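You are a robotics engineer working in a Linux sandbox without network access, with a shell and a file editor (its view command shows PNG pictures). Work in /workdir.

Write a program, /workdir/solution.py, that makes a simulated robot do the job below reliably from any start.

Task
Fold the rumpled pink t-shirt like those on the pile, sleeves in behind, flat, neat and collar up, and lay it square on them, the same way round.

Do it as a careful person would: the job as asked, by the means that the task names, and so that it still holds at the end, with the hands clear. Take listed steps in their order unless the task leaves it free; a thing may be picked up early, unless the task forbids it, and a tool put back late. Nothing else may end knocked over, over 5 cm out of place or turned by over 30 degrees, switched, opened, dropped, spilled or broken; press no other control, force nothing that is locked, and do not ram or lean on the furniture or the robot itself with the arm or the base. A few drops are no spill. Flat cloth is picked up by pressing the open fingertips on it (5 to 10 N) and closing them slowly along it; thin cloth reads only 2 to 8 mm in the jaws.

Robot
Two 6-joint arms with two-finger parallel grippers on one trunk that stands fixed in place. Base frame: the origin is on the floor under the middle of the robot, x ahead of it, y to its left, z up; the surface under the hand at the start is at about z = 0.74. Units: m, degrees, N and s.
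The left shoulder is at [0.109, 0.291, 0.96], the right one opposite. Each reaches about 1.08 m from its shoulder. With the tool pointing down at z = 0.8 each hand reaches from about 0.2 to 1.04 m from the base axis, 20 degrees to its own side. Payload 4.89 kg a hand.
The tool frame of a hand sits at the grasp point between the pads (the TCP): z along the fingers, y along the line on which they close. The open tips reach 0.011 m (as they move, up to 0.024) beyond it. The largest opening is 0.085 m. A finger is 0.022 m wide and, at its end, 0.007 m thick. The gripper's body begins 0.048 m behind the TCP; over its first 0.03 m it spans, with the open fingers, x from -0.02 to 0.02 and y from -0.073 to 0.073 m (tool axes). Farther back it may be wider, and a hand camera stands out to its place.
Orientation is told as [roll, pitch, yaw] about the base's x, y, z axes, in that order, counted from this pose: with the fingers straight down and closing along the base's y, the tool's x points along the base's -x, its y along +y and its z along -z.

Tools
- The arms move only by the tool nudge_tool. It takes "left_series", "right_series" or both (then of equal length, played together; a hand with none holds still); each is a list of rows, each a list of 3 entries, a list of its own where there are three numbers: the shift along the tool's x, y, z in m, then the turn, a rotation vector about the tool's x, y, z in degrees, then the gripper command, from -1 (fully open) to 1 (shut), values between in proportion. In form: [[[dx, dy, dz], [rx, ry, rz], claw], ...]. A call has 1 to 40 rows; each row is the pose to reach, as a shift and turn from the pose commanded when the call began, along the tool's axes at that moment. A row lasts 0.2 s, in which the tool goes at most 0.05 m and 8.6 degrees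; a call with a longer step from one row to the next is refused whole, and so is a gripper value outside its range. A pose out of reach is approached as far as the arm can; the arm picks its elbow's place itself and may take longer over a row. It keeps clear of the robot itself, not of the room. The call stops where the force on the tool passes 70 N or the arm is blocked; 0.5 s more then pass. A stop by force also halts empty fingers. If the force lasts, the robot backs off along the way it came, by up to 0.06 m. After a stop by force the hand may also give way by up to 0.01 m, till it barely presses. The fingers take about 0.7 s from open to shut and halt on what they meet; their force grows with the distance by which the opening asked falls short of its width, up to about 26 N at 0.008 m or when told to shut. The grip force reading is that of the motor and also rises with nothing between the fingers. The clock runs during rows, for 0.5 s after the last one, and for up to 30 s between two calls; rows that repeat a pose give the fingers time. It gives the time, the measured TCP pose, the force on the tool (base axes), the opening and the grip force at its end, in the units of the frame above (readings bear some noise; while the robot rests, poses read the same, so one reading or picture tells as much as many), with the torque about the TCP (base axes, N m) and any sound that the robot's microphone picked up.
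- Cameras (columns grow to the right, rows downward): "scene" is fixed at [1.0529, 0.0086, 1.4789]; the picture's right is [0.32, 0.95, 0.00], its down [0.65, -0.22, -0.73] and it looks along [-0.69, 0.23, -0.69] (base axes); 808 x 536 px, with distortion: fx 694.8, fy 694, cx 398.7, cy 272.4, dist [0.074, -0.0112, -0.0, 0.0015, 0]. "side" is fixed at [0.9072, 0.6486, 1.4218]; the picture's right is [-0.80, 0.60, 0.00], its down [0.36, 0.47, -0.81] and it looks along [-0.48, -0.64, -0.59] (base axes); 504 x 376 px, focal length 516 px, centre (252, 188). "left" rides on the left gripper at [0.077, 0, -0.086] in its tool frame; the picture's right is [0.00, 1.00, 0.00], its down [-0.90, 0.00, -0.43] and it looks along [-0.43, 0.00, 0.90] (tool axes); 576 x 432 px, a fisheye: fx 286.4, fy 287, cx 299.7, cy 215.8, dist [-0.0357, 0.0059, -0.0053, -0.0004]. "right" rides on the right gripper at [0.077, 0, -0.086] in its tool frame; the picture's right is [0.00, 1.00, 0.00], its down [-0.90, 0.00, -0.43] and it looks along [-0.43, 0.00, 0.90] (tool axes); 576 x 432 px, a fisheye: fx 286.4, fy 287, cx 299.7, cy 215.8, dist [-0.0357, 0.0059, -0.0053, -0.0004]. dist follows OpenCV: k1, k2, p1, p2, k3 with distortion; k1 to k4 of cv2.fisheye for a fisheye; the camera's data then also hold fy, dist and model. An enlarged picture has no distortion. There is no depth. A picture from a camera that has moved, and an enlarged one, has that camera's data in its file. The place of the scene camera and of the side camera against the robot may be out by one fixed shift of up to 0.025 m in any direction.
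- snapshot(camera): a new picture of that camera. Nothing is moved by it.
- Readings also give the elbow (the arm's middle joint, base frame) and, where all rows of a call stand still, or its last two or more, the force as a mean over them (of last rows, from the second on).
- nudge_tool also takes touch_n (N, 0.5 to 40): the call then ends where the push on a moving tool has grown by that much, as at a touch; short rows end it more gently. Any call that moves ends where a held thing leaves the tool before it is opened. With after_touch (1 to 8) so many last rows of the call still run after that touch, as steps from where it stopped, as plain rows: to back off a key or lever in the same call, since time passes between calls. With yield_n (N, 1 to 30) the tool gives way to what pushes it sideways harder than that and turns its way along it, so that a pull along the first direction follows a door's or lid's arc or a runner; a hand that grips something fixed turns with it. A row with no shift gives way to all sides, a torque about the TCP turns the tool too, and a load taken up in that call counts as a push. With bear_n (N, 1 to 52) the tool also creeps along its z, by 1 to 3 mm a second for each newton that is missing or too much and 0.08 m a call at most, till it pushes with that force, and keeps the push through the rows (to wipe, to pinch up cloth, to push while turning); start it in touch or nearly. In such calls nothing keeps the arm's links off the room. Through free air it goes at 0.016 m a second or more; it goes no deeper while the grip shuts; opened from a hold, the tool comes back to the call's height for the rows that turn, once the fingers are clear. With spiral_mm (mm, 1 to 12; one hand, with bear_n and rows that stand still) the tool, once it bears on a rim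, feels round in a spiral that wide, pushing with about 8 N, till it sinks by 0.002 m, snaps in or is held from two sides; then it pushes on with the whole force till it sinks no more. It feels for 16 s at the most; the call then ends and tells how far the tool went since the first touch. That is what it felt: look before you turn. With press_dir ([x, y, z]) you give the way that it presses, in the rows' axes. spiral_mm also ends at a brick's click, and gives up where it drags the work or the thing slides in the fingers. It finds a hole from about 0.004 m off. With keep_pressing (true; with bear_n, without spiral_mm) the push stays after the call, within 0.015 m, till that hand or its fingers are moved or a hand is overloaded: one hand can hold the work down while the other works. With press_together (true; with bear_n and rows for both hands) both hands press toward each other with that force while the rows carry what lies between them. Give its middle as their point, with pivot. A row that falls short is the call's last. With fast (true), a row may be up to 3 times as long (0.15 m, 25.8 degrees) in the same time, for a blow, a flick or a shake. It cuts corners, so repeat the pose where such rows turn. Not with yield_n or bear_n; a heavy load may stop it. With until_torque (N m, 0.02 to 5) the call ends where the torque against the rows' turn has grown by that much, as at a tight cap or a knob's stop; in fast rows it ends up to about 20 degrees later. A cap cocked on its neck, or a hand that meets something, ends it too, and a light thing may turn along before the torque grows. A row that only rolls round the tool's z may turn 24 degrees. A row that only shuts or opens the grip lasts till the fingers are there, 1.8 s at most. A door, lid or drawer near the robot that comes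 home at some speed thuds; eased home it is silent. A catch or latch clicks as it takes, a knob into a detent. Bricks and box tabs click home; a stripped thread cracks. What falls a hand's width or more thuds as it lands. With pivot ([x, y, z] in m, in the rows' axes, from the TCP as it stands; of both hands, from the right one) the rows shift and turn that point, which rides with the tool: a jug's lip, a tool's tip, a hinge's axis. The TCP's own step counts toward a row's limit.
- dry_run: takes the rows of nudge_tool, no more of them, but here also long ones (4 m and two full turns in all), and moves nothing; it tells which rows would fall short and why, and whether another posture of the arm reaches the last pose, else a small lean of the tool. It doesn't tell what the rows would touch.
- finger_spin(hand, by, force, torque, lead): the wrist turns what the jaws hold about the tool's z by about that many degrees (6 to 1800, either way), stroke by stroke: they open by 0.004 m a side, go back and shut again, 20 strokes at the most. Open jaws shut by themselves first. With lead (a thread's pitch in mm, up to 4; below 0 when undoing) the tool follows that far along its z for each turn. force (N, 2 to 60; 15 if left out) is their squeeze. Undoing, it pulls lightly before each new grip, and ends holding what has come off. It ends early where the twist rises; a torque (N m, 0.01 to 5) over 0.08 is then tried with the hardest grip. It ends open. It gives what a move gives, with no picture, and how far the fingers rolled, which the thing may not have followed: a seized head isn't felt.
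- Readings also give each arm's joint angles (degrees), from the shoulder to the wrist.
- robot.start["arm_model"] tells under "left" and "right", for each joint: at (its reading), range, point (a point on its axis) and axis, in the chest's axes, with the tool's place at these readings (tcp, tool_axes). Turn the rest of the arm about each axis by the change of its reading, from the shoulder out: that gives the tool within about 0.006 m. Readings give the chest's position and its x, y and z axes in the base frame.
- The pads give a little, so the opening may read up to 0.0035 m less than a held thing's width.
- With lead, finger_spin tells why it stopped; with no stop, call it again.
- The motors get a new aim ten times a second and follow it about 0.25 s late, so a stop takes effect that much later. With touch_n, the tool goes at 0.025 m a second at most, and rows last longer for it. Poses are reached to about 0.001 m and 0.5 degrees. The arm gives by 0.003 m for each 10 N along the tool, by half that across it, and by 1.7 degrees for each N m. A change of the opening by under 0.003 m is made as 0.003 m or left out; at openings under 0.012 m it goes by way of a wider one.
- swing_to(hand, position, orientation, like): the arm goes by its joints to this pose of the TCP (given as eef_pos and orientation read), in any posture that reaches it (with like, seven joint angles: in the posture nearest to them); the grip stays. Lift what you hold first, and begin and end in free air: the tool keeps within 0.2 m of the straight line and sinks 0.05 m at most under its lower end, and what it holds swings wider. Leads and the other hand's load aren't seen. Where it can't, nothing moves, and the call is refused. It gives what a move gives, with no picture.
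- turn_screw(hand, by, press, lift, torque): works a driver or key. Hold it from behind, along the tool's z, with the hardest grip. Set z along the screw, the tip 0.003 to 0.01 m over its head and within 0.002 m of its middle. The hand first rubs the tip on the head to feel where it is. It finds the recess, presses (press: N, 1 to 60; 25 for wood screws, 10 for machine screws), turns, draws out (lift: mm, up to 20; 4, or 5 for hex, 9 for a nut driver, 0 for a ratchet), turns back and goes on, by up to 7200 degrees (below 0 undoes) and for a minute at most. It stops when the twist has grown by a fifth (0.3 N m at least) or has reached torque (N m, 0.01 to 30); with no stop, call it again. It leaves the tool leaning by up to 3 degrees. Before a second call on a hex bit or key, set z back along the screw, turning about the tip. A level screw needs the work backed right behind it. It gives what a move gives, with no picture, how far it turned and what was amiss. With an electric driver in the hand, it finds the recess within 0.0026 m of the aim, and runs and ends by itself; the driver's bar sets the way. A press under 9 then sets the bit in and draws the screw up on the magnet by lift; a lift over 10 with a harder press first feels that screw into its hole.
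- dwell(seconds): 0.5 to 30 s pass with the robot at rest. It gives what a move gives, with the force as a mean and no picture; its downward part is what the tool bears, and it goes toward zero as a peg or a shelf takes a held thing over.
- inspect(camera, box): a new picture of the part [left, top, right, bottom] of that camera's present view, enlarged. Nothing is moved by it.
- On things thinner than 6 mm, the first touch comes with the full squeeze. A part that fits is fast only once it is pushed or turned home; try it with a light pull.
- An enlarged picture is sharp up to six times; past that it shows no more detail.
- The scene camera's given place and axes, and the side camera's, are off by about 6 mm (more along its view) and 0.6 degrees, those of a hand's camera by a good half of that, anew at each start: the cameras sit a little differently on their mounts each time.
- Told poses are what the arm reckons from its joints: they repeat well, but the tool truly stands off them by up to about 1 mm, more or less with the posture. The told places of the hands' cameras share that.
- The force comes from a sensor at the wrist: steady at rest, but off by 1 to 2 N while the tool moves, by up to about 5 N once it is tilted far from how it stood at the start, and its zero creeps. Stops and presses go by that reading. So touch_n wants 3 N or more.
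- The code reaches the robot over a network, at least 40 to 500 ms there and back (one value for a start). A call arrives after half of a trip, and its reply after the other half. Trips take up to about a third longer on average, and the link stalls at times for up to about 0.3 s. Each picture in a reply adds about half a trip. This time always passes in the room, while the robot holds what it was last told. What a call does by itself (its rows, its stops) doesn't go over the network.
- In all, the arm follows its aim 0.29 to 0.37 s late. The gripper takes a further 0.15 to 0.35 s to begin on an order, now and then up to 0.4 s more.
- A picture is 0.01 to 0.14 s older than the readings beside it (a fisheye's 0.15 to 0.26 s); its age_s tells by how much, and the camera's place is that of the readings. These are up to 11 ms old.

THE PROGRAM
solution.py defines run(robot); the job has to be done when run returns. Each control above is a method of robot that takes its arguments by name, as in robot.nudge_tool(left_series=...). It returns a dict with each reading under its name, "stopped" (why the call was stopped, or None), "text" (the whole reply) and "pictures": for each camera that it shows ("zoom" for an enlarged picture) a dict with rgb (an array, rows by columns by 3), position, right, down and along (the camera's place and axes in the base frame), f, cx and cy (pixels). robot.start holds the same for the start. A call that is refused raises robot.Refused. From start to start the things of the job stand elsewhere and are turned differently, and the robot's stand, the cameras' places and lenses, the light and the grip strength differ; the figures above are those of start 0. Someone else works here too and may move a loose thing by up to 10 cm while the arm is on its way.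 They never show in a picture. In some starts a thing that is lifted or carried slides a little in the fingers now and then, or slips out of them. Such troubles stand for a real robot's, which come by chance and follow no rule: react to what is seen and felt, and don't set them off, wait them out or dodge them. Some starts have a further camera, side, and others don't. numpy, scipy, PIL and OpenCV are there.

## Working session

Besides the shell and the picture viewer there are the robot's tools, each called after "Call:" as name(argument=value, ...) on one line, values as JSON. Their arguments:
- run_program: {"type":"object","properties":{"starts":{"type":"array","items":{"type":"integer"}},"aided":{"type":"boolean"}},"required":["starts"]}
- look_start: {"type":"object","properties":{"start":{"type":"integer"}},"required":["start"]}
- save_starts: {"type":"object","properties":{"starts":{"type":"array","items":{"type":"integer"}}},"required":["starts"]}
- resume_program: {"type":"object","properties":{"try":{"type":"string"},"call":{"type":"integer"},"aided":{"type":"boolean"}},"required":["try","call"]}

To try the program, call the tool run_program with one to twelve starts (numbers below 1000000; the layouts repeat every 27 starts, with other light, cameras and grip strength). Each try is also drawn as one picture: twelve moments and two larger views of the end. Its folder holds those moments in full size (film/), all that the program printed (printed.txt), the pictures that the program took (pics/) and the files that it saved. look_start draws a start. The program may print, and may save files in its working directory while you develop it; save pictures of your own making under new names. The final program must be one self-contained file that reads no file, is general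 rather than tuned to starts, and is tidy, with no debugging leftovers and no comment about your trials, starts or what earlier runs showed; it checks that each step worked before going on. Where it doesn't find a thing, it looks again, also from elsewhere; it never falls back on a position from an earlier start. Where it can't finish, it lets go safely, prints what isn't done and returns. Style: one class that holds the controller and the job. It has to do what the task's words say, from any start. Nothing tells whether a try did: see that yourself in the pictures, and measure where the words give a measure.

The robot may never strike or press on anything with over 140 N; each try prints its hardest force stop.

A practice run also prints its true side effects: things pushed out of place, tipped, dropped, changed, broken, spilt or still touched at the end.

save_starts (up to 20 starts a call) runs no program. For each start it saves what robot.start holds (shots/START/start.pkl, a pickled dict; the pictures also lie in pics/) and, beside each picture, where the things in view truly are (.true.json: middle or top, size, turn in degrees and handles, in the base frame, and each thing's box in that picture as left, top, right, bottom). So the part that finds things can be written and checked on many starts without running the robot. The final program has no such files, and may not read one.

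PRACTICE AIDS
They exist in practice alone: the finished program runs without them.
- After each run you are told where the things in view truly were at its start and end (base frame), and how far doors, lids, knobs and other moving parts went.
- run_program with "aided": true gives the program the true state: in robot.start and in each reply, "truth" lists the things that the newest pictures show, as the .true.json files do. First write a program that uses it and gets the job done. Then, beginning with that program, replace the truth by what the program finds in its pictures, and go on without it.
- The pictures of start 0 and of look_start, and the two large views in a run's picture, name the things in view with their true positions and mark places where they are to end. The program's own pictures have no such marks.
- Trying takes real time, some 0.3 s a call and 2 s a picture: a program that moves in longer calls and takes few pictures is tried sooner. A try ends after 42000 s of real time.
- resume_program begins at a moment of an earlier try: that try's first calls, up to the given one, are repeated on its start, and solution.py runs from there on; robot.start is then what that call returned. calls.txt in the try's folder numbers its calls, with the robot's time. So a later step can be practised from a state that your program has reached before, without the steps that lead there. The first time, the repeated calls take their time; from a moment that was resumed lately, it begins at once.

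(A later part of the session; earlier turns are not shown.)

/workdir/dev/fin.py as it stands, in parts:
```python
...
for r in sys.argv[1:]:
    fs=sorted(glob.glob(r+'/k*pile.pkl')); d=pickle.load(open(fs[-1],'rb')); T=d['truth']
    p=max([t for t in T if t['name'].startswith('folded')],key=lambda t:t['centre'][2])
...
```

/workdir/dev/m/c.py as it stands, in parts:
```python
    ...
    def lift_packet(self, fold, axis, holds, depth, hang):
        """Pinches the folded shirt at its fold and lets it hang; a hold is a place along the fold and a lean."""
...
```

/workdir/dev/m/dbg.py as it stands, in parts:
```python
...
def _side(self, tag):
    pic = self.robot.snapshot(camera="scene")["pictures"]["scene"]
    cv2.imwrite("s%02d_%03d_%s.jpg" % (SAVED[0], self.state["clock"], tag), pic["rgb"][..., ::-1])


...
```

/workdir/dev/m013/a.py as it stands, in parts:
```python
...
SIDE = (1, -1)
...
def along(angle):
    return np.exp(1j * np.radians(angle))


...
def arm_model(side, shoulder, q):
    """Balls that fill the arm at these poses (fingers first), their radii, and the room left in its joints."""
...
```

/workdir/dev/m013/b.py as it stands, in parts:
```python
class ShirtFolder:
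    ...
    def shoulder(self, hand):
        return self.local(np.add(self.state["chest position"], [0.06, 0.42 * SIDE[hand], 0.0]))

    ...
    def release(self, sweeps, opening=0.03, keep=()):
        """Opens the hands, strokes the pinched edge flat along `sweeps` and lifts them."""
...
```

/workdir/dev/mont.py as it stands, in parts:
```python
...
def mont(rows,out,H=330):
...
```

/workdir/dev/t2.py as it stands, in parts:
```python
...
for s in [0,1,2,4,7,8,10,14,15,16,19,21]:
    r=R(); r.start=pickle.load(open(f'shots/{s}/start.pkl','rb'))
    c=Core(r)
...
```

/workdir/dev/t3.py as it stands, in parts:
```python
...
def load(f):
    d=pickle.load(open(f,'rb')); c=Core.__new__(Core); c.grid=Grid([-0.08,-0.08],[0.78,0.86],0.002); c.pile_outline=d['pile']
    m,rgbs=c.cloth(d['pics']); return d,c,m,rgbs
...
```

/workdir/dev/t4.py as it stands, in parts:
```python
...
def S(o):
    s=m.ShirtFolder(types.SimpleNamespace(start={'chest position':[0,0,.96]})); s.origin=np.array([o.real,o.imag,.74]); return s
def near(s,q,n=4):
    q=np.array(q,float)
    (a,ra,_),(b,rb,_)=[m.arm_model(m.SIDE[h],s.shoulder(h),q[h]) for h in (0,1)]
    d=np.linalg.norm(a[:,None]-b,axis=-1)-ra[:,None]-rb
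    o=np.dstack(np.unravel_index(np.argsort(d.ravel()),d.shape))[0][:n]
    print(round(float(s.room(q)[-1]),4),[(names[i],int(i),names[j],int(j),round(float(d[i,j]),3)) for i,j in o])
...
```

View /workdir/pics/a.png

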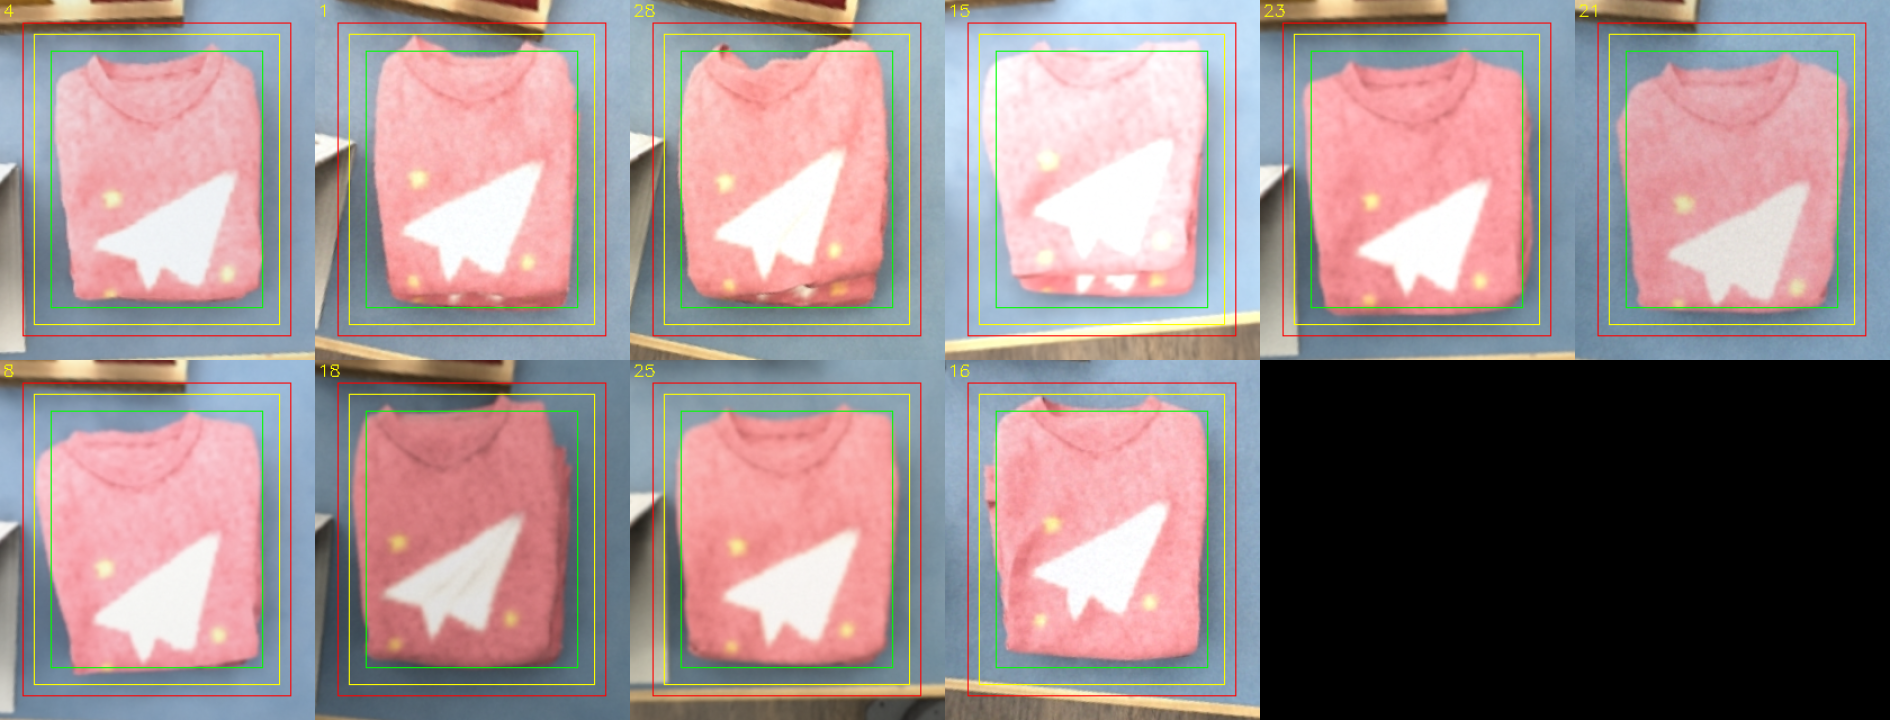

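```bash
cd /workdir; for s in 15 21 1 16 18 23; do echo "== $s"; grep -A22 -m1 "^packet (" runs/013_start$s/log.txt | grep -E "packet \(|pinch|lift_packet|put_on_pile|hands" | cut -c1-190;  grep -m1 "^pile (" runs/013_start$s/log.txt; done; cat dev/hang.py | head -30
```

```text
== 15
packet (0.222+0.25j) axis -0.0 size 0.218 0.180 extent 0.220 0.188
lift_packet/pinch      t=241.7 r=5844 n=7 | 0.216 0.316 0.032 90 4 15 F-0 w56.0 | 0.217 0.185 0.032 90 32 15 F1 w55.6 dev[0, 0, 0, 0] room 0.013#24  
lift_packet/pinch      t=244.4 r=5923 n=9 | 0.189 0.317 0.004 90 4 15 F7 w4.8 | 0.188 0.185 0.004 90 32 15 F5 w6.0 dev[0, 0, 0, 0] room 0.013#24  
ut_on_pile/lift_packet t=247.7 r=6029 n=8 | 0.077 0.316 0.259 90 4 0 F-1 w4.8 | 0.078 0.185 0.260 90 30 0 F-1 w5.6 dev[0, 0, 1, 0] room 0.011#24  
   hands 2 lean 45 short 0.029
attempt/put_on_pile    t=252.8 r=6172 n=17 | 0.235 0.702 0.239 85 6 -51 F1 w4.1 | 0.220 0.568 0.237 95 39 -65 F-2 w5.6 dev[0, 3, 1, 14] room 0.002#12  
attempt/put_on_pile    t=257.2 r=6296 n=13 | 0.085 0.715 0.068 95 14 -37 F0 w4.1 | 0.071 0.584 0.069 86 31 -56 F-3 w5.6 dev[0, 1, 10, 11] room 0.003#12  
put_on_pile/release    t=259.5 r=6346 n=5 | 0.039 0.719 0.139 95 13 -37 F-0 w34.0 | 0.025 0.588 0.140 87 32 -56 F-3 w34.4 dev[0, 0, 1, 2] room 0.007#10  
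pile (0.1492+0.6462j) axis -5.2 1805 0
== 21
packet (0.2194+0.2577j) axis 2.3 size 0.221 0.172 extent 0.223 0.187
lift_packet/pinch      t=222.1 r=4917 n=8 | 0.213 0.319 0.032 92 1 15 F0 w55.7 | 0.217 0.196 0.030 92 33 15 F2 w56.0 dev[0, 0, 0, 0] room 0.012#24  
lift_packet/pinch      t=224.6 r=5001 n=9 | 0.185 0.319 0.005 92 1 14 F11 w6.1 | 0.188 0.194 0.003 92 33 15 F5 w4.7 dev[0, 0, 0, 0] room 0.012#24 off 0.005 
ut_on_pile/lift_packet t=227.7 r=5125 n=8 | 0.071 0.313 0.259 93 3 0 F-0 w6.1 | 0.077 0.190 0.263 92 31 0 F1 w4.7 dev[0, 0, 2, 2] room 0.009#24 off 0.006 
   hands 2 lean 45 short 0.024
attempt/put_on_pile    t=232.3 r=5293 n=17 | 0.261 0.693 0.241 96 5 -52 F0 w6.1 | 0.272 0.570 0.243 99 35 -66 F2 w4.4 dev[0, 1, 1, 15] room 0.004#12  
attempt/put_on_pile    t=235.6 r=5403 n=12 | 0.102 0.678 0.068 94 4 -46 F-0 w6.1 | 0.113 0.554 0.069 97 31 -45 F3 w4.4 dev[0, 0, 2, 10] room 0.006#12  
put_on_pile/release    t=237.4 r=5458 n=5 | 0.056 0.674 0.139 94 3 -46 F-0 w34.0 | 0.069 0.549 0.139 98 31 -44 F2 w34.4 dev[0, 0, 1, 1] room 0.011#24  
pile (0.18+0.6264j) axis 5.9 1372 0
== 1
packet (0.2265+0.2504j) axis -1.0 size 0.219 0.182 extent 0.222 0.187
lift_packet/pinch      t=251.8 r=5246 n=7 | 0.221 0.251 0.030 89 0 15 F-1 w56.9 | 0.201 0.057 0.456 8 2 0 F-0 w85.0 dev[0, 0, 0, 0] room 0.021#0  
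lift_packet/pinch      t=254.6 r=5311 n=9 | 0.194 0.251 0.004 89 0 15 F6 w4.7 | 0.201 0.057 0.456 8 2 0 F1 w85.0 dev[0, 0, 0, 0] room 0.037#12  
ut_on_pile/lift_packet t=257.1 r=5383 n=8 | 0.080 0.252 0.261 89 0 0 F-1 w4.3 | 0.201 0.056 0.456 8 2 0 F1 w85.0 dev[0, 0, 0, 0] room 0.037#12  
   hands 1 lean 45 short 0.000
attempt/put_on_pile    t=261.4 r=5504 n=15 | 0.275 0.720 0.241 102 0 -37 F0 w4.3 | 0.201 0.056 0.456 8 2 0 F1 w85.0 dev[0, 0, 0, 0] room 0.037#12  
attempt/put_on_pile    t=265.1 r=5622 n=12 | 0.099 0.683 0.068 102 0 -45 F0 w4.3 | 0.201 0.056 0.456 8 2 0 F0 w85.0 dev[0, 0, 0, 0] room 0.037#12  
put_on_pile/release    t=267.4 r=5691 n=5 | 0.053 0.674 0.138 102 0 -45 F0 w34.3 | 0.201 0.057 0.455 8 2 0 F-1 w85.0 dev[0, 0, 0, 0] room 0.029#6  
pile (0.1678+0.6999j) axis 11.8 1322 1
== 16
packet (0.2367+0.2653j) axis 3.3 size 0.214 0.181 extent 0.216 0.186
lift_packet/pinch      t=239.6 r=5068 n=7 | 0.226 0.332 0.029 94 4 15 F0 w56.4 | 0.236 0.198 0.030 93 31 15 F1 w56.1 dev[0, 0, 0, 0] room 0.013#24  
lift_packet/pinch      t=243.2 r=5190 n=9 | 0.200 0.330 0.005 93 4 15 F9 w7.7 | 0.206 0.198 0.002 93 31 15 F5 w7.1 dev[0, 0, 0, 0] room 0.013#24 off 0.005 
ut_on_pile/lift_packet t=245.8 r=5293 n=8 | 0.091 0.323 0.258 93 5 0 F0 w7.1 | 0.098 0.191 0.260 93 30 0 F0 w6.8 dev[0, 0, 0, 0] room 0.012#24  
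   hands 2 lean 45 short 0.000
attempt/put_on_pile    t=251.0 r=5456 n=15 | 0.258 0.708 0.235 93 5 -23 F1 w6.8 | 0.263 0.574 0.238 93 31 -23 F0 w6.8 dev[0, 0, 1, 0] room 0.011#24  
attempt/put_on_pile    t=255.0 r=5602 n=12 | 0.083 0.696 0.071 95 7 -46 F1 w6.8 | 0.090 0.564 0.070 95 31 -45 F-0 w6.5 dev[0, 0, 4, 4] room 0.006#10  
put_on_pile/release    t=257.3 r=5689 n=5 | 0.036 0.694 0.140 94 6 -46 F1 w33.5 | 0.044 0.561 0.140 96 32 -45 F-0 w34.4 dev[0, 0, 1, 1] room 0.009#24  
pile (0.1546+0.6371j) axis 3.0 1367 0
== 18
packet (0.3618+0.3421j) axis 3.1 size 0.218 0.173 extent 0.221 0.182
lift_packet/pinch      t=170.2 r=3891 n=8 | 0.353 0.403 0.031 93 2 15 F0 w56.4 | 0.361 0.278 0.029 93 32 15 F1 w55.9 dev[0, 0, 0, 0] room 0.012#24  
lift_packet/pinch      t=172.7 r=4000 n=9 | 0.327 0.402 0.004 93 2 15 F8 w6.9 | 0.332 0.277 0.002 93 33 15 F4 w5.5 dev[0, 0, 0, 0] room 0.012#24 off 0.004 
ut_on_pile/lift_packet t=176.0 r=4146 n=8 | 0.213 0.397 0.260 93 3 0 F-0 w6.4 | 0.221 0.273 0.262 93 31 0 F0 w5.5 dev[0, 0, 2, 2] room 0.009#24 off 0.004 
   hands 2 lean 30 short 0.000
attempt/put_on_pile    t=180.1 r=4307 n=15 | 0.279 0.779 0.240 95 3 -15 F0 w6.0 | 0.293 0.654 0.241 96 31 -15 F0 w5.5 dev[0, 0, 2, 1] room 0.010#24  
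attempt/put_on_pile    t=184.1 r=4503 n=13 | 0.099 0.760 0.070 95 3 -3 F0 w6.0 | 0.113 0.634 0.070 96 30 -30 F1 w5.3 dev[1, 0, 27, 4] room -0.000#10  
put_on_pile/release    t=186.2 r=4586 n=5 | 0.053 0.754 0.140 96 4 4 F-0 w34.0 | 0.067 0.630 0.139 104 33 -25 F-0 w34.5 dev[0, 0, 7, 8] room 0.007#10  
pile (0.1725+0.7073j) axis 5.9 1040 0
== 23
packet (0.218+0.2471j) axis 0.0 size 0.220 0.186 extent 0.222 0.194
lift_packet/pinch      t=227.7 r=5086 n=7 | 0.211 0.314 0.031 90 4 15 F0 w56.1 | 0.212 0.180 0.031 90 30 15 F1 w56.3 dev[0, 0, 0, 0] room 0.015#24  
lift_packet/pinch      t=230.3 r=5166 n=9 | 0.186 0.316 0.004 90 4 15 F8 w6.8 | 0.185 0.178 0.003 90 31 15 F5 w6.4 dev[0, 0, 0, 0] room 0.016#24  
ut_on_pile/lift_packet t=232.6 r=5264 n=8 | 0.071 0.315 0.263 90 5 0 F-0 w6.8 | 0.072 0.179 0.263 90 30 0 F-0 w6.4 dev[0, 0, 0, 0] room 0.015#24  
   hands 2 lean 45 short 0.015
attempt/put_on_pile    t=237.6 r=5419 n=17 | 0.264 0.764 0.241 87 5 -50 F-1 w6.4 | 0.256 0.626 0.244 98 40 -64 F-1 w5.5 dev[0, 2, 0, 15] room 0.003#12  
attempt/put_on_pile    t=241.7 r=5567 n=13 | 0.095 0.772 0.071 97 13 -39 F-1 w6.4 | 0.090 0.634 0.069 90 31 -54 F-1 w5.5 dev[0, 1, 10, 12] room 0.004#12  
put_on_pile/release    t=244.5 r=5639 n=5 | 0.049 0.774 0.141 100 13 -39 F-1 w34.3 | 0.045 0.635 0.139 91 32 -55 F-1 w33.7 dev[0, 0, 3, 1] room 0.008#10  
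pile (0.1656+0.7031j) axis -2.3 1142 0
import sys,glob,cv2,numpy as np; sys.path.insert(0,'/workdir/dev'); from mont import mont
rows=[]
for d in sys.argv[1:]:
    fs=sorted(glob.glob(d+'/s*put_on*.jpg')+glob.glob(d+'/s*release.jpg'))[-5:]
    row=[]
    for f in fs:
        im=cv2.imread(f); b,g,r=[im[...,i].astype(int) for i in range(3)]
        m=((r-g>50)&(b>0.85*g)&(r>120)).astype('u1'); m=cv2.morphologyEx(m,cv2.MORPH_OPEN,np.ones((7,7)))
        n,l,st,c=cv2.connectedComponentsWithStats(m); k=1+np.argsort(-st[1:,4])[:2]
        k=k[np.argmin(c[k,0])] if f==fs[0] else k[0]
        x,y=int(np.clip(c[k,0],130,im.shape[1]-130)),int(np.clip(c[k,1]-15,120,im.shape[0]-120))
        im=cv2.resize(im[y-120:y+120,x-130:x+130],None,fx=2,fy=2,interpolation=cv2.INTER_CUBIC); cv2.putText(im,f.split('_start')[-1][:14],(2,16),0,.6,(0,255,255)); row.append(im)
    rows.append(row)
mont(rows,'/workdir/pics/a.png',400)
```

```bash
cd /workdir; ls runs/013_start{15,21,1,16,23}/s*{put_on,release,lift_packet}*.jpg | tr '\n' ' '; python3 - <<'E'
import sys,glob,cv2,numpy as np,pickle; sys.path.insert(0,'/workdir/dev'); from mont import mont
rows=[]
for s in (15,21,1,16):
    d=f'runs/013_start{s}'
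    fs=sorted(glob.glob(d+'/s*put_on*.jpg')+glob.glob(d+'/s*release.jpg')+glob.glob(d+'/s*lift_packet.jpg'))[:4]
    row=[]
    im=cv2.imread(fs[-1]); b,g,r=[im[...,i].astype(int) for i in range(3)]
    m=((r-g>35)&(b>0.85*g)&(r>120)).astype('u1'); m=cv2.morphologyEx(m,cv2.MORPH_OPEN,np.ones((7,7)))
    n,l,st,c=cv2.connectedComponentsWithStats(m); k=1+np.argmax(st[1:,4])
    for j,f in enumerate(fs[1:]):
        im=cv2.imread(f)
        x,y=int(np.clip(c[k,0],130,im.shape[1]-130)),int(np.clip(c[k,1]-15,120,im.shape[0]-120))
        im=cv2.resize(im[y-120:y+120,x-130:x+130],None,fx=2,fy=2,interpolation=cv2.INTER_CUBIC); cv2.putText(im,f.split('_start')[-1][:14],(2,16),0,.6,(0,255,255)); row.append(im)
    rows.append(row)
mont([rows[0]+rows[1],rows[2]+rows[3]],'pics/a.png',300)
E
```

```text
runs/013_start1/s14_257_lift_packet.jpg runs/013_start1/s14_261_put_on_pile.jpg runs/013_start1/s14_265_put_on_pile.jpg runs/013_start1/s14_267_release.jpg runs/013_start15/s14_247_lift_packet.jpg runs/013_start15/s14_252_put_on_pile.jpg runs/013_start15/s14_257_put_on_pile.jpg runs/013_start15/s14_259_release.jpg runs/013_start15/s29_485_lift_packet.jpg runs/013_start15/s29_491_put_on_pile.jpg runs/013_start15/s29_495_put_on_pile.jpg runs/013_start15/s29_498_release.jpg runs/013_start16/s14_245_lift_packet.jpg runs/013_start16/s14_251_put_on_pile.jpg runs/013_start16/s14_255_put_on_pile.jpg runs/013_start16/s14_257_release.jpg runs/013_start21/s14_227_lift_packet.jpg runs/013_start21/s14_232_put_on_pile.jpg runs/013_start21/s14_235_put_on_pile.jpg runs/013_start21/s14_237_release.jpg runs/013_start23/s14_232_lift_packet.jpg runs/013_start23/s14_237_put_on_pile.jpg runs/013_start23/s14_241_put_on_pile.jpg runs/013_start23/s14_244_release.jpg Traceback (most recent call last):
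  File "<stdin>", line 9, in <module>
    return _wrapfunc(a, 'argmax', axis=axis, out=out, **kwds)
    return bound(*args, **kwds)
ValueError: attempt to get argmax of an empty sequence
```

View /workdir/pics/a.png

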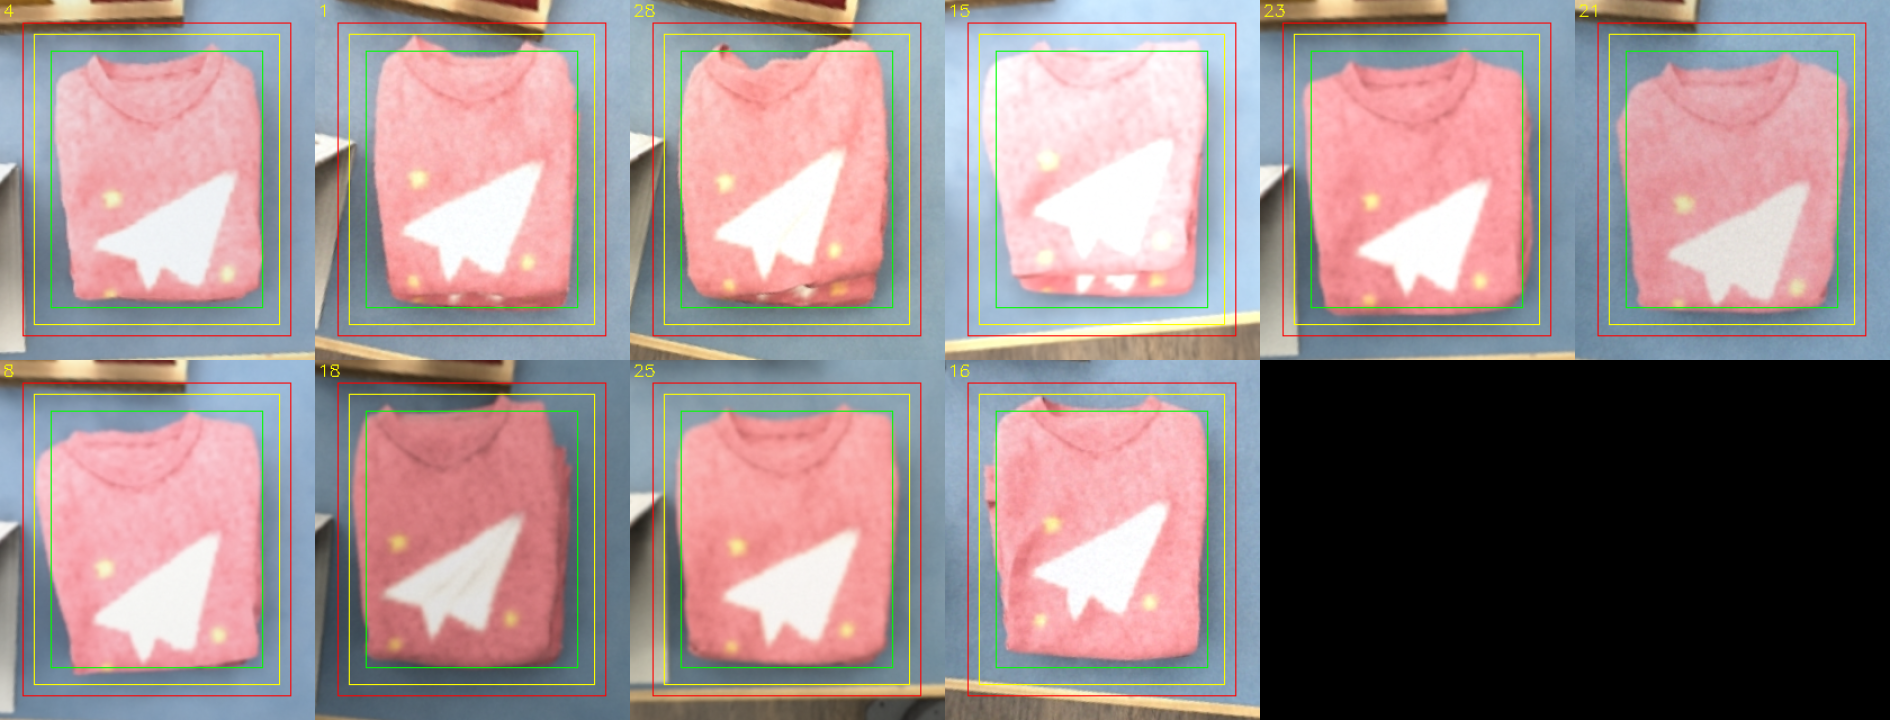

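```bash
cd /workdir; python3 - <<'E'
import sys,glob,cv2,numpy as np,pickle; sys.path.insert(0,'/workdir/dev'); from mont import mont
rows=[]
for s in (15,21,1,16):
    d=f'runs/013_start{s}'
    fs=sorted(glob.glob(d+'/s*put_on*.jpg')+glob.glob(d+'/s*release.jpg'))[:3]
    P=pickle.load(open(f'shots/{s}/start.pkl','rb'))['pictures']['scene']
    T=pickle.load(open(sorted(glob.glob(d+'/k*pile.pkl'))[0],'rb'))['truth']
    c=np.array([t for t in T if t['name'].startswith('folded')][0]['centre'])+[0,0,.06]-P['position']
    x,y=P['cx']+P['f']*(c@P['right'])/(c@P['along']),P['cy']+P['f']*(c@P['down'])/(c@P['along'])
    row=[]
    for f in fs:
        im=cv2.imread(f)
        x,y=int(np.clip(x,130,im.shape[1]-130)),int(np.clip(y,120,im.shape[0]-120))
        im=cv2.resize(im[y-120:y+120,x-130:x+130],None,fx=2,fy=2,interpolation=cv2.INTER_CUBIC); cv2.putText(im,f.split('_start')[-1][:14],(2,16),0,.6,(0,255,255)); row.append(im)
    rows.append(row)
mont(rows,'pics/a.png',400)
E
```

```text
(no output)
```

View /workdir/pics/a.png

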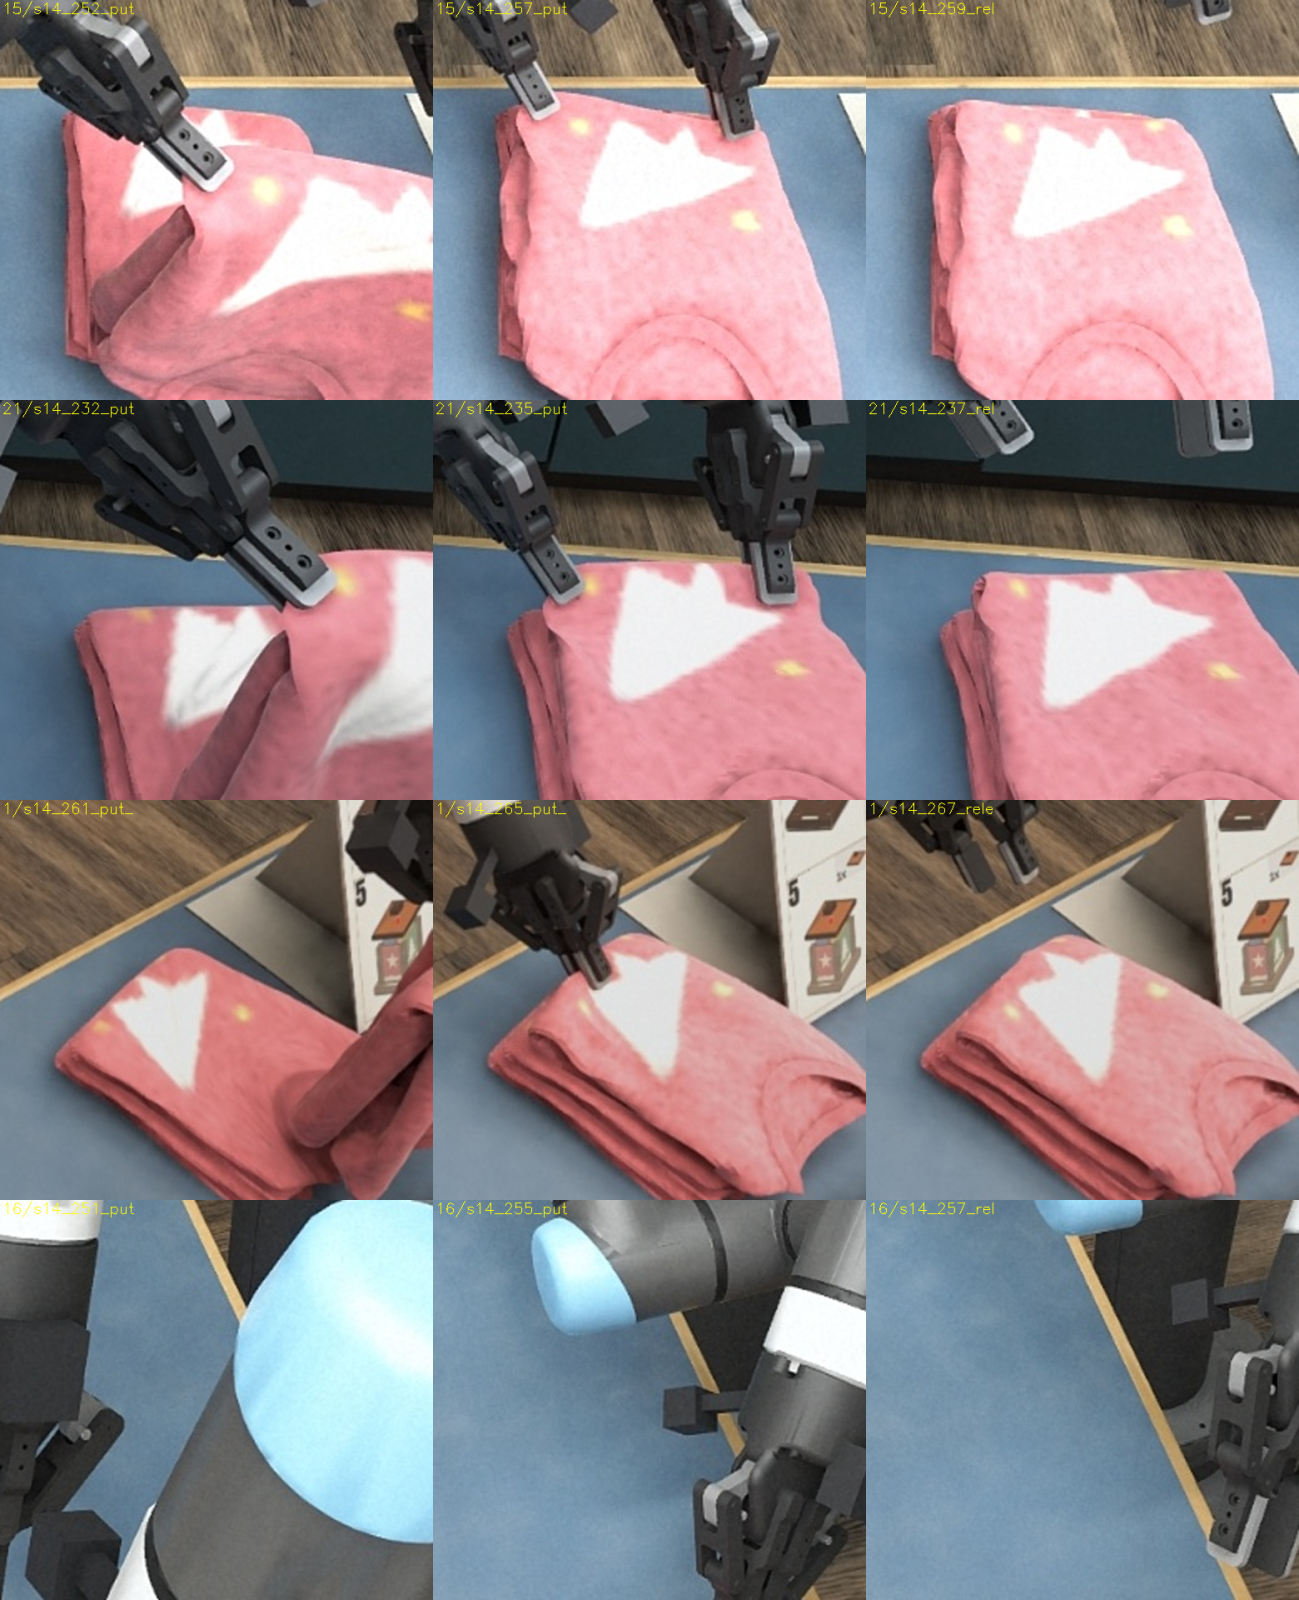

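```bash
cd /workdir; export OMP_NUM_THREADS=1 OPENBLAS_NUM_THREADS=1; cat > dev/neck.py <<'E'
import sys,glob,pickle,numpy as np,cv2; sys.path.insert(0,'/workdir/dev'); from stages import m
for r in sys.argv[1:]:
    fs=sorted(glob.glob(r+'/k*pile.pkl')); d=pickle.load(open(fs[-1],'rb')); T=d['truth']
    p=max([t for t in T if t['name'].startswith('folded')],key=lambda t:t['centre'][2]); t=[t for t in T if t['name']=='pink t-shirt'][0]
    f=lambda q:(complex(*q[:2])-complex(*p['centre'][:2]))/m.along(p['yaw']+90)
    print(r.split('start')[1],'neck',np.round(1000*f(t['neck'])),'centre',np.round(1000*f(t['centre'])),[np.round(1000*f(c)) for c in t['corners']])
E
python3 dev/neck.py runs/013_start{4,1,28,15,23,21,8,18,25,16} | sed 's/np.complex128//g'; python3 - <<'E'
import sys,glob,cv2,numpy as np; sys.path.insert(0,'/workdir/dev'); from mont import mont
rows=[]
for s in (8,18,23):
    fs=sorted(glob.glob(f'runs/013_start{s}/k*.jpg')); fs=[f for f in fs if '_pile.' not in f or 'put_on' in f][-6:]
    row=[]
    for f in fs:
        im=cv2.imread(f)[60:400,130:440].copy(); cv2.putText(im,f.split('_start')[-1][:20],(2,16),0,.5,(0,255,255)); row.append(im)
    rows.append(row)
mont(rows,'pics/a.png',340)
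E
for s in 8 18; do grep -E "excess|   side|flaws" runs/013_start$s/log.txt | tail -5; done
```

```text
4 neck (108+3j) centre (-8-2j) [(98-85j), (88+89j), (-102+67j), (-95-90j)]
1 neck (120+5j) centre (3+1j) [(111-81j), (112+79j), (-96+75j), (-95-80j)]
28 neck (110+14j) centre (7-0j) [(119-84j), (108+79j), (-97+80j), (-79-86j)]
15 neck (118+10j) centre (13+3j) [(123-87j), (102+102j), (-90+74j), (-78-71j)]
23 neck (109+13j) centre (-9-0j) [(105-86j), (85+105j), (-109+79j), (-99-90j)]
21 neck (103+6j) centre (-7-0j) [(89-100j), (82+91j), (-103+82j), (-108-74j)]
8 neck (100+23j) centre (-7+1j) [(103-85j), (76+108j), (-116+72j), (-100-88j)]
18 neck (120+23j) centre (-3+5j) [(122-66j), (110+90j), (-100+81j), (-106-68j)]
25 neck (111+1j) centre (-5-1j) [(111-88j), (100+91j), (-99+88j), (-99-86j)]
16 neck (129+10j) centre (2+4j) [(120-87j), (111+88j), (-99+85j), (-100-83j)]
   flaws [0.38, 0.44, 0.72, 0.37, 0.11, -0.92, 0.42, 0.12, 0.65, -0.27]
   excess 0.005 tip (0.218+0.321j) [0.078, 0.077, 0.082, 0.08, 0.083, 0.084, 0.086, 0.089, 0.091, 0.094]
   side -1 [0.074, 0.075, 0.078, 0.078, 0.081, 0.082, 0.084, 0.087, 0.089, 0.094]
   excess 0.002 tip (0.228+0.318j) [0.076, 0.08, 0.081, 0.08, 0.082, 0.083, 0.084, 0.088, 0.091, 0.091]
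   side 1 [0.078, 0.08, 0.081, 0.082, 0.084, 0.087, 0.088, 0.092, 0.095, 0.095]
   flaws [0.67, 0.31, 0.58, 0.38, 0.34, -1.41, 0.61, 0.04, 0.43, -0.01]
   excess -0.003 tip (0.21+0.311j) [0.082, 0.081, 0.079, 0.073, 0.073, 0.078, 0.082, 0.084, 0.085, 0.085]
   side -1 [0.082, 0.081, 0.079, 0.077, 0.075, 0.079, 0.082, 0.084, 0.088, 0.087]
   excess 0.013 tip (0.233+0.327j) [0.082, 0.086, 0.086, 0.088, 0.091, 0.093, 0.095, 0.098, 0.102, 0.097]
   side 1 [0.08, 0.082, 0.082, 0.082, 0.081, 0.083, 0.083, 0.084, 0.084, 0.08]
```

View /workdir/pics/a.png

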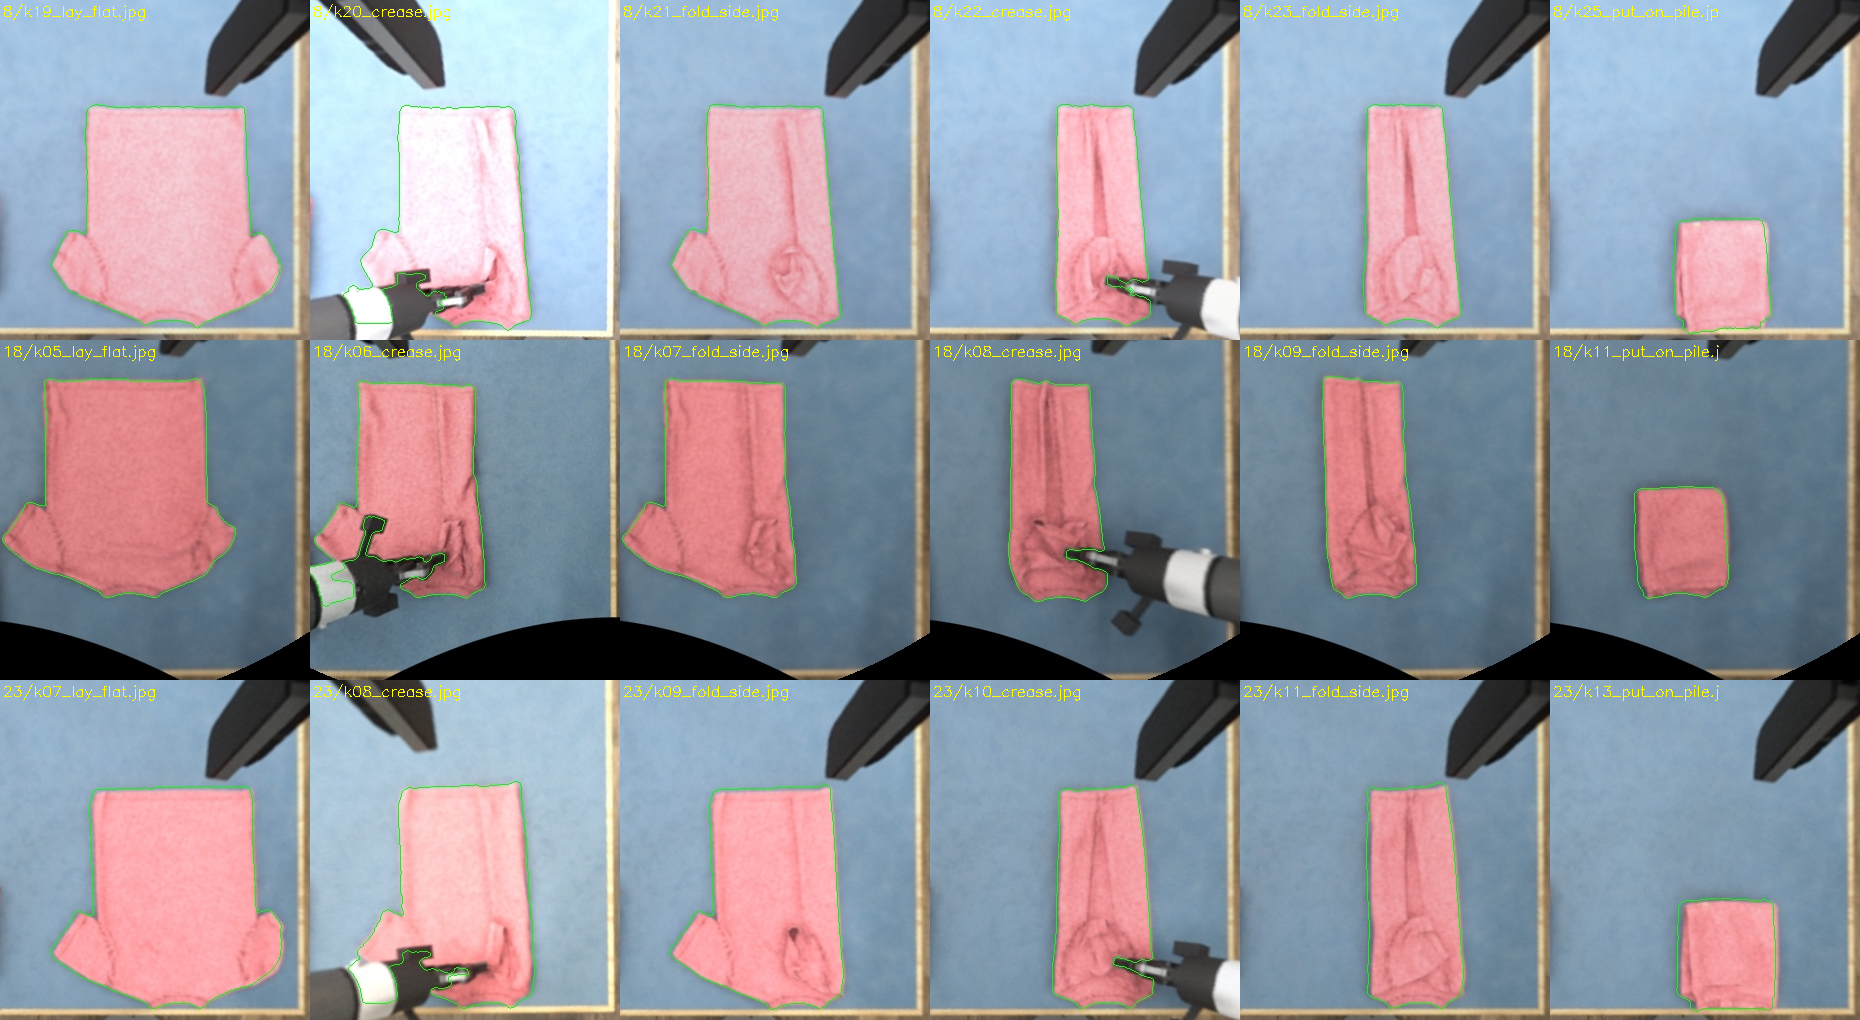

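```bash
cd /workdir; export OMP_NUM_THREADS=1 OPENBLAS_NUM_THREADS=1; cat > dev/t5.py <<'E'
import sys,re,glob,collections; sys.path.insert(0,'/workdir/dev'); from t4 import *
s=S(.281-.326j)
near(s,[[0.151,0.009,0.506,33,-2,-22,0],[0.444,0.012,0.507,128,-3,-3,0]])
near(s,[[0.131,0.009,0.506,33,-4,-22,0],[0.464,0.012,0.507,128,-6,-5,0]])
best=collections.defaultdict(list)
for f in glob.glob('runs/01[123]_*/log.txt'):
    for l in open(f):
        if l.startswith('table'):
            v=[float(x) for x in re.findall(r'-?\d+\.?\d*',l)[:4]]; s=S(complex(v[0],v[1])); s.axes=m.Rotation.from_euler('z',v[3],degrees=True).as_matrix()
        p=l.split('|')
        if len(p)==3 and 't=' in p[0] and 'survey' not in p[0]:
            q=np.array([[float(x) for x in t.split()[:6]]+[float(t.split()[7][1:])/1000] for t in p[1:]])
            (a,ra,_),(b,rb,_)=[m.arm_model(m.SIDE[h],s.shoulder(h),q[h]) for h in (0,1)]
            d=np.linalg.norm(a[:,None]-b,axis=-1)-ra[:,None]-rb
            for i,j in zip(*np.where(d<.035)): best[tuple(sorted((names[i],names[j])))].append((round(d[i,j],3),f[5:-8],p[0][:22].strip()))
for k,v in sorted(best.items()): print(k,len(set(x[1] for x in v)),sorted(set(v))[:4])
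E
python3 dev/t5.py | sed 's/np.float64//g' | cut -c1-260
```

```text
0.0146 [('cam', 6, 'elbow', 31, 0.021), ('cam', 6, 'elbow', 32, 0.023), ('cam', 7, 'elbow', 32, 0.041), ('cam', 6, 'fore', 28, 0.048)]
-0.001 [('cam', 6, 'elbow', 31, 0.005), ('cam', 6, 'elbow', 32, 0.007), ('cam', 7, 'elbow', 32, 0.025), ('body', 10, 'elbow', 32, 0.04)]
('back', 'back') 32 [(0.015, '012_start2', 'fold_half/fold_over'), (0.015, '013_start4', 'fold_half/fold_over'), (0.016, '011_start2', 'fold_half/fold_over'), (0.016, '011_start2', 'fold_over/release')]
('back', 'body') 24 [(0.022, '011_start21', 'fold_half/fold_over'), (0.023, '011_start21', 'fold_half/fold_over'), (0.023, '011_start21', 'fold_over/release'), (0.025, '012_start14', 'fold_half/fold_over')]
('back', 'cam') 26 [(-0.0, '011_start16', 'run/put_on_pile'), (0.0, '011_start2', 'run/put_on_pile'), (0.003, '011_start2', 'put_on_pile/pinch'), (0.004, '011_start16', 'put_on_pile/pinch')]
('back', 'knuck') 2 [(0.029, '012_start16', 'lift_by_top/spread'), (0.031, '013_start18', 'fold_half/pinch')]
('back', 'link') 6 [(0.013, '013_start15', 'fold_side/pinch'), (0.018, '013_start15', 'fold_side/fold_over'), (0.018, '013_start15', 'fold_side/pinch'), (0.019, '013_start15', 'fold_side/pinch')]
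('body', 'cam') 19 [(0.018, '011_start16', 'run/put_on_pile'), (0.018, '011_start2', 'run/put_on_pile'), (0.019, '011_start2', 'run/put_on_pile'), (0.02, '011_start2', 'put_on_pile/pinch')]
('body', 'elbow') 4 [(0.018, '012_start4', 'fold_side/pinch'), (0.025, '013_start28', 'fold_side/pinch'), (0.028, '013_start0', 'lift_by_hem/spread'), (0.028, '013_start28', 'fold_side/pinch')]
('body', 'fore') 31 [(0.009, '013_start16', 'take_edge/pinch'), (0.009, '013_start23', 'fold_side/pinch'), (0.01, '011_start16', 'take_edge/pinch'), (0.01, '012_start3', 'fold_side/pinch')]
('body', 'knuck') 5 [(0.03, '013_start18', 'fold_half/pinch'), (0.033, '012_start22', 'fold_half/pinch'), (0.033, '013_start8', 'fold_half/pinch'), (0.034, '013_start11', 'fold_half/pinch')]
('body', 'link') 13 [(0.011, '013_start15', 'fold_side/pinch'), (0.012, '013_start15', 'fold_side/pinch'), (0.013, '012_start14', 'fold_side/pinch'), (0.014, '011_start14', 'fold_sides/pinch')]
('cam', 'elbow') 18 [(0.019, '012_start0', 'lift_by_hem/spread'), (0.019, '012_start22', 'lift_by_hem/spread'), (0.019, '012_start5', 'lift_by_hem/spread'), (0.019, '013_start0', 'lift_by_hem/spread')]
('cam', 'fing') 12 [(0.016, '012_start2', 'put_on_pile/release'), (0.017, '012_start0', 'put_on_pile/release'), (0.017, '013_start15', 'put_on_pile/release'), (0.018, '013_start25', 'put_on_pile/release')]
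('cam', 'fore') 11 [(0.02, '013_start4', 'lift_by_hem/spread'), (0.022, '013_start0', 'lift_by_hem/spread'), (0.022, '013_start4', 'lift_by_hem/spread'), (0.023, '013_start0', 'lift_by_hem/spread')]
('cam', 'knuck') 17 [(0.012, '013_start15', 'attempt/put_on_pile'), (0.014, '013_start15', 'attempt/put_on_pile'), (0.017, '013_start15', 'put_on_pile/release'), (0.017, '013_start4', 'attempt/put_on_pile')]
('cam', 'link') 2 [(0.025, '011_start21', 'fold_sides/pinch'), (0.027, '011_start21', 'fold_sides/pinch'), (0.029, '011_start21', 'fold_sides/pinch'), (0.034, '013_start15', 'lift_by_hem/spread')]
('cam', 'tip') 5 [(0.026, '012_start2', 'put_on_pile/release'), (0.027, '012_start0', 'put_on_pile/release'), (0.032, '013_start25', 'put_on_pile/release'), (0.035, '013_start15', 'put_on_pile/release')]
('elbow', 'knuck') 1 [(0.023, '013_start0', 'lift_by_hem/spread')]
('elbow', 'link') 9 [(0.012, '012_start21', 'fold_side/pinch'), (0.012, '013_start15', 'fold_side/pinch'), (0.014, '011_start21', 'fold_sides/pinch'), (0.015, '013_start21', 'fold_side/pinch')]
('knuck', 'knuck') 15 [(0.014, '012_start22', 'fold_half/pinch'), (0.014, '013_start11', 'fold_half/pinch'), (0.014, '013_start8', 'fold_half/pinch'), (0.016, '012_start3', 'fold_half/pinch')]
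('knuck', 'link') 6 [(0.02, '012_start14', 'fold_side/fold_over'), (0.023, '012_start1', 'fold_side/fold_over'), (0.026, '013_start15', 'spread/release'), (0.027, '012_start14', 'fold_side/fold_over')]
```

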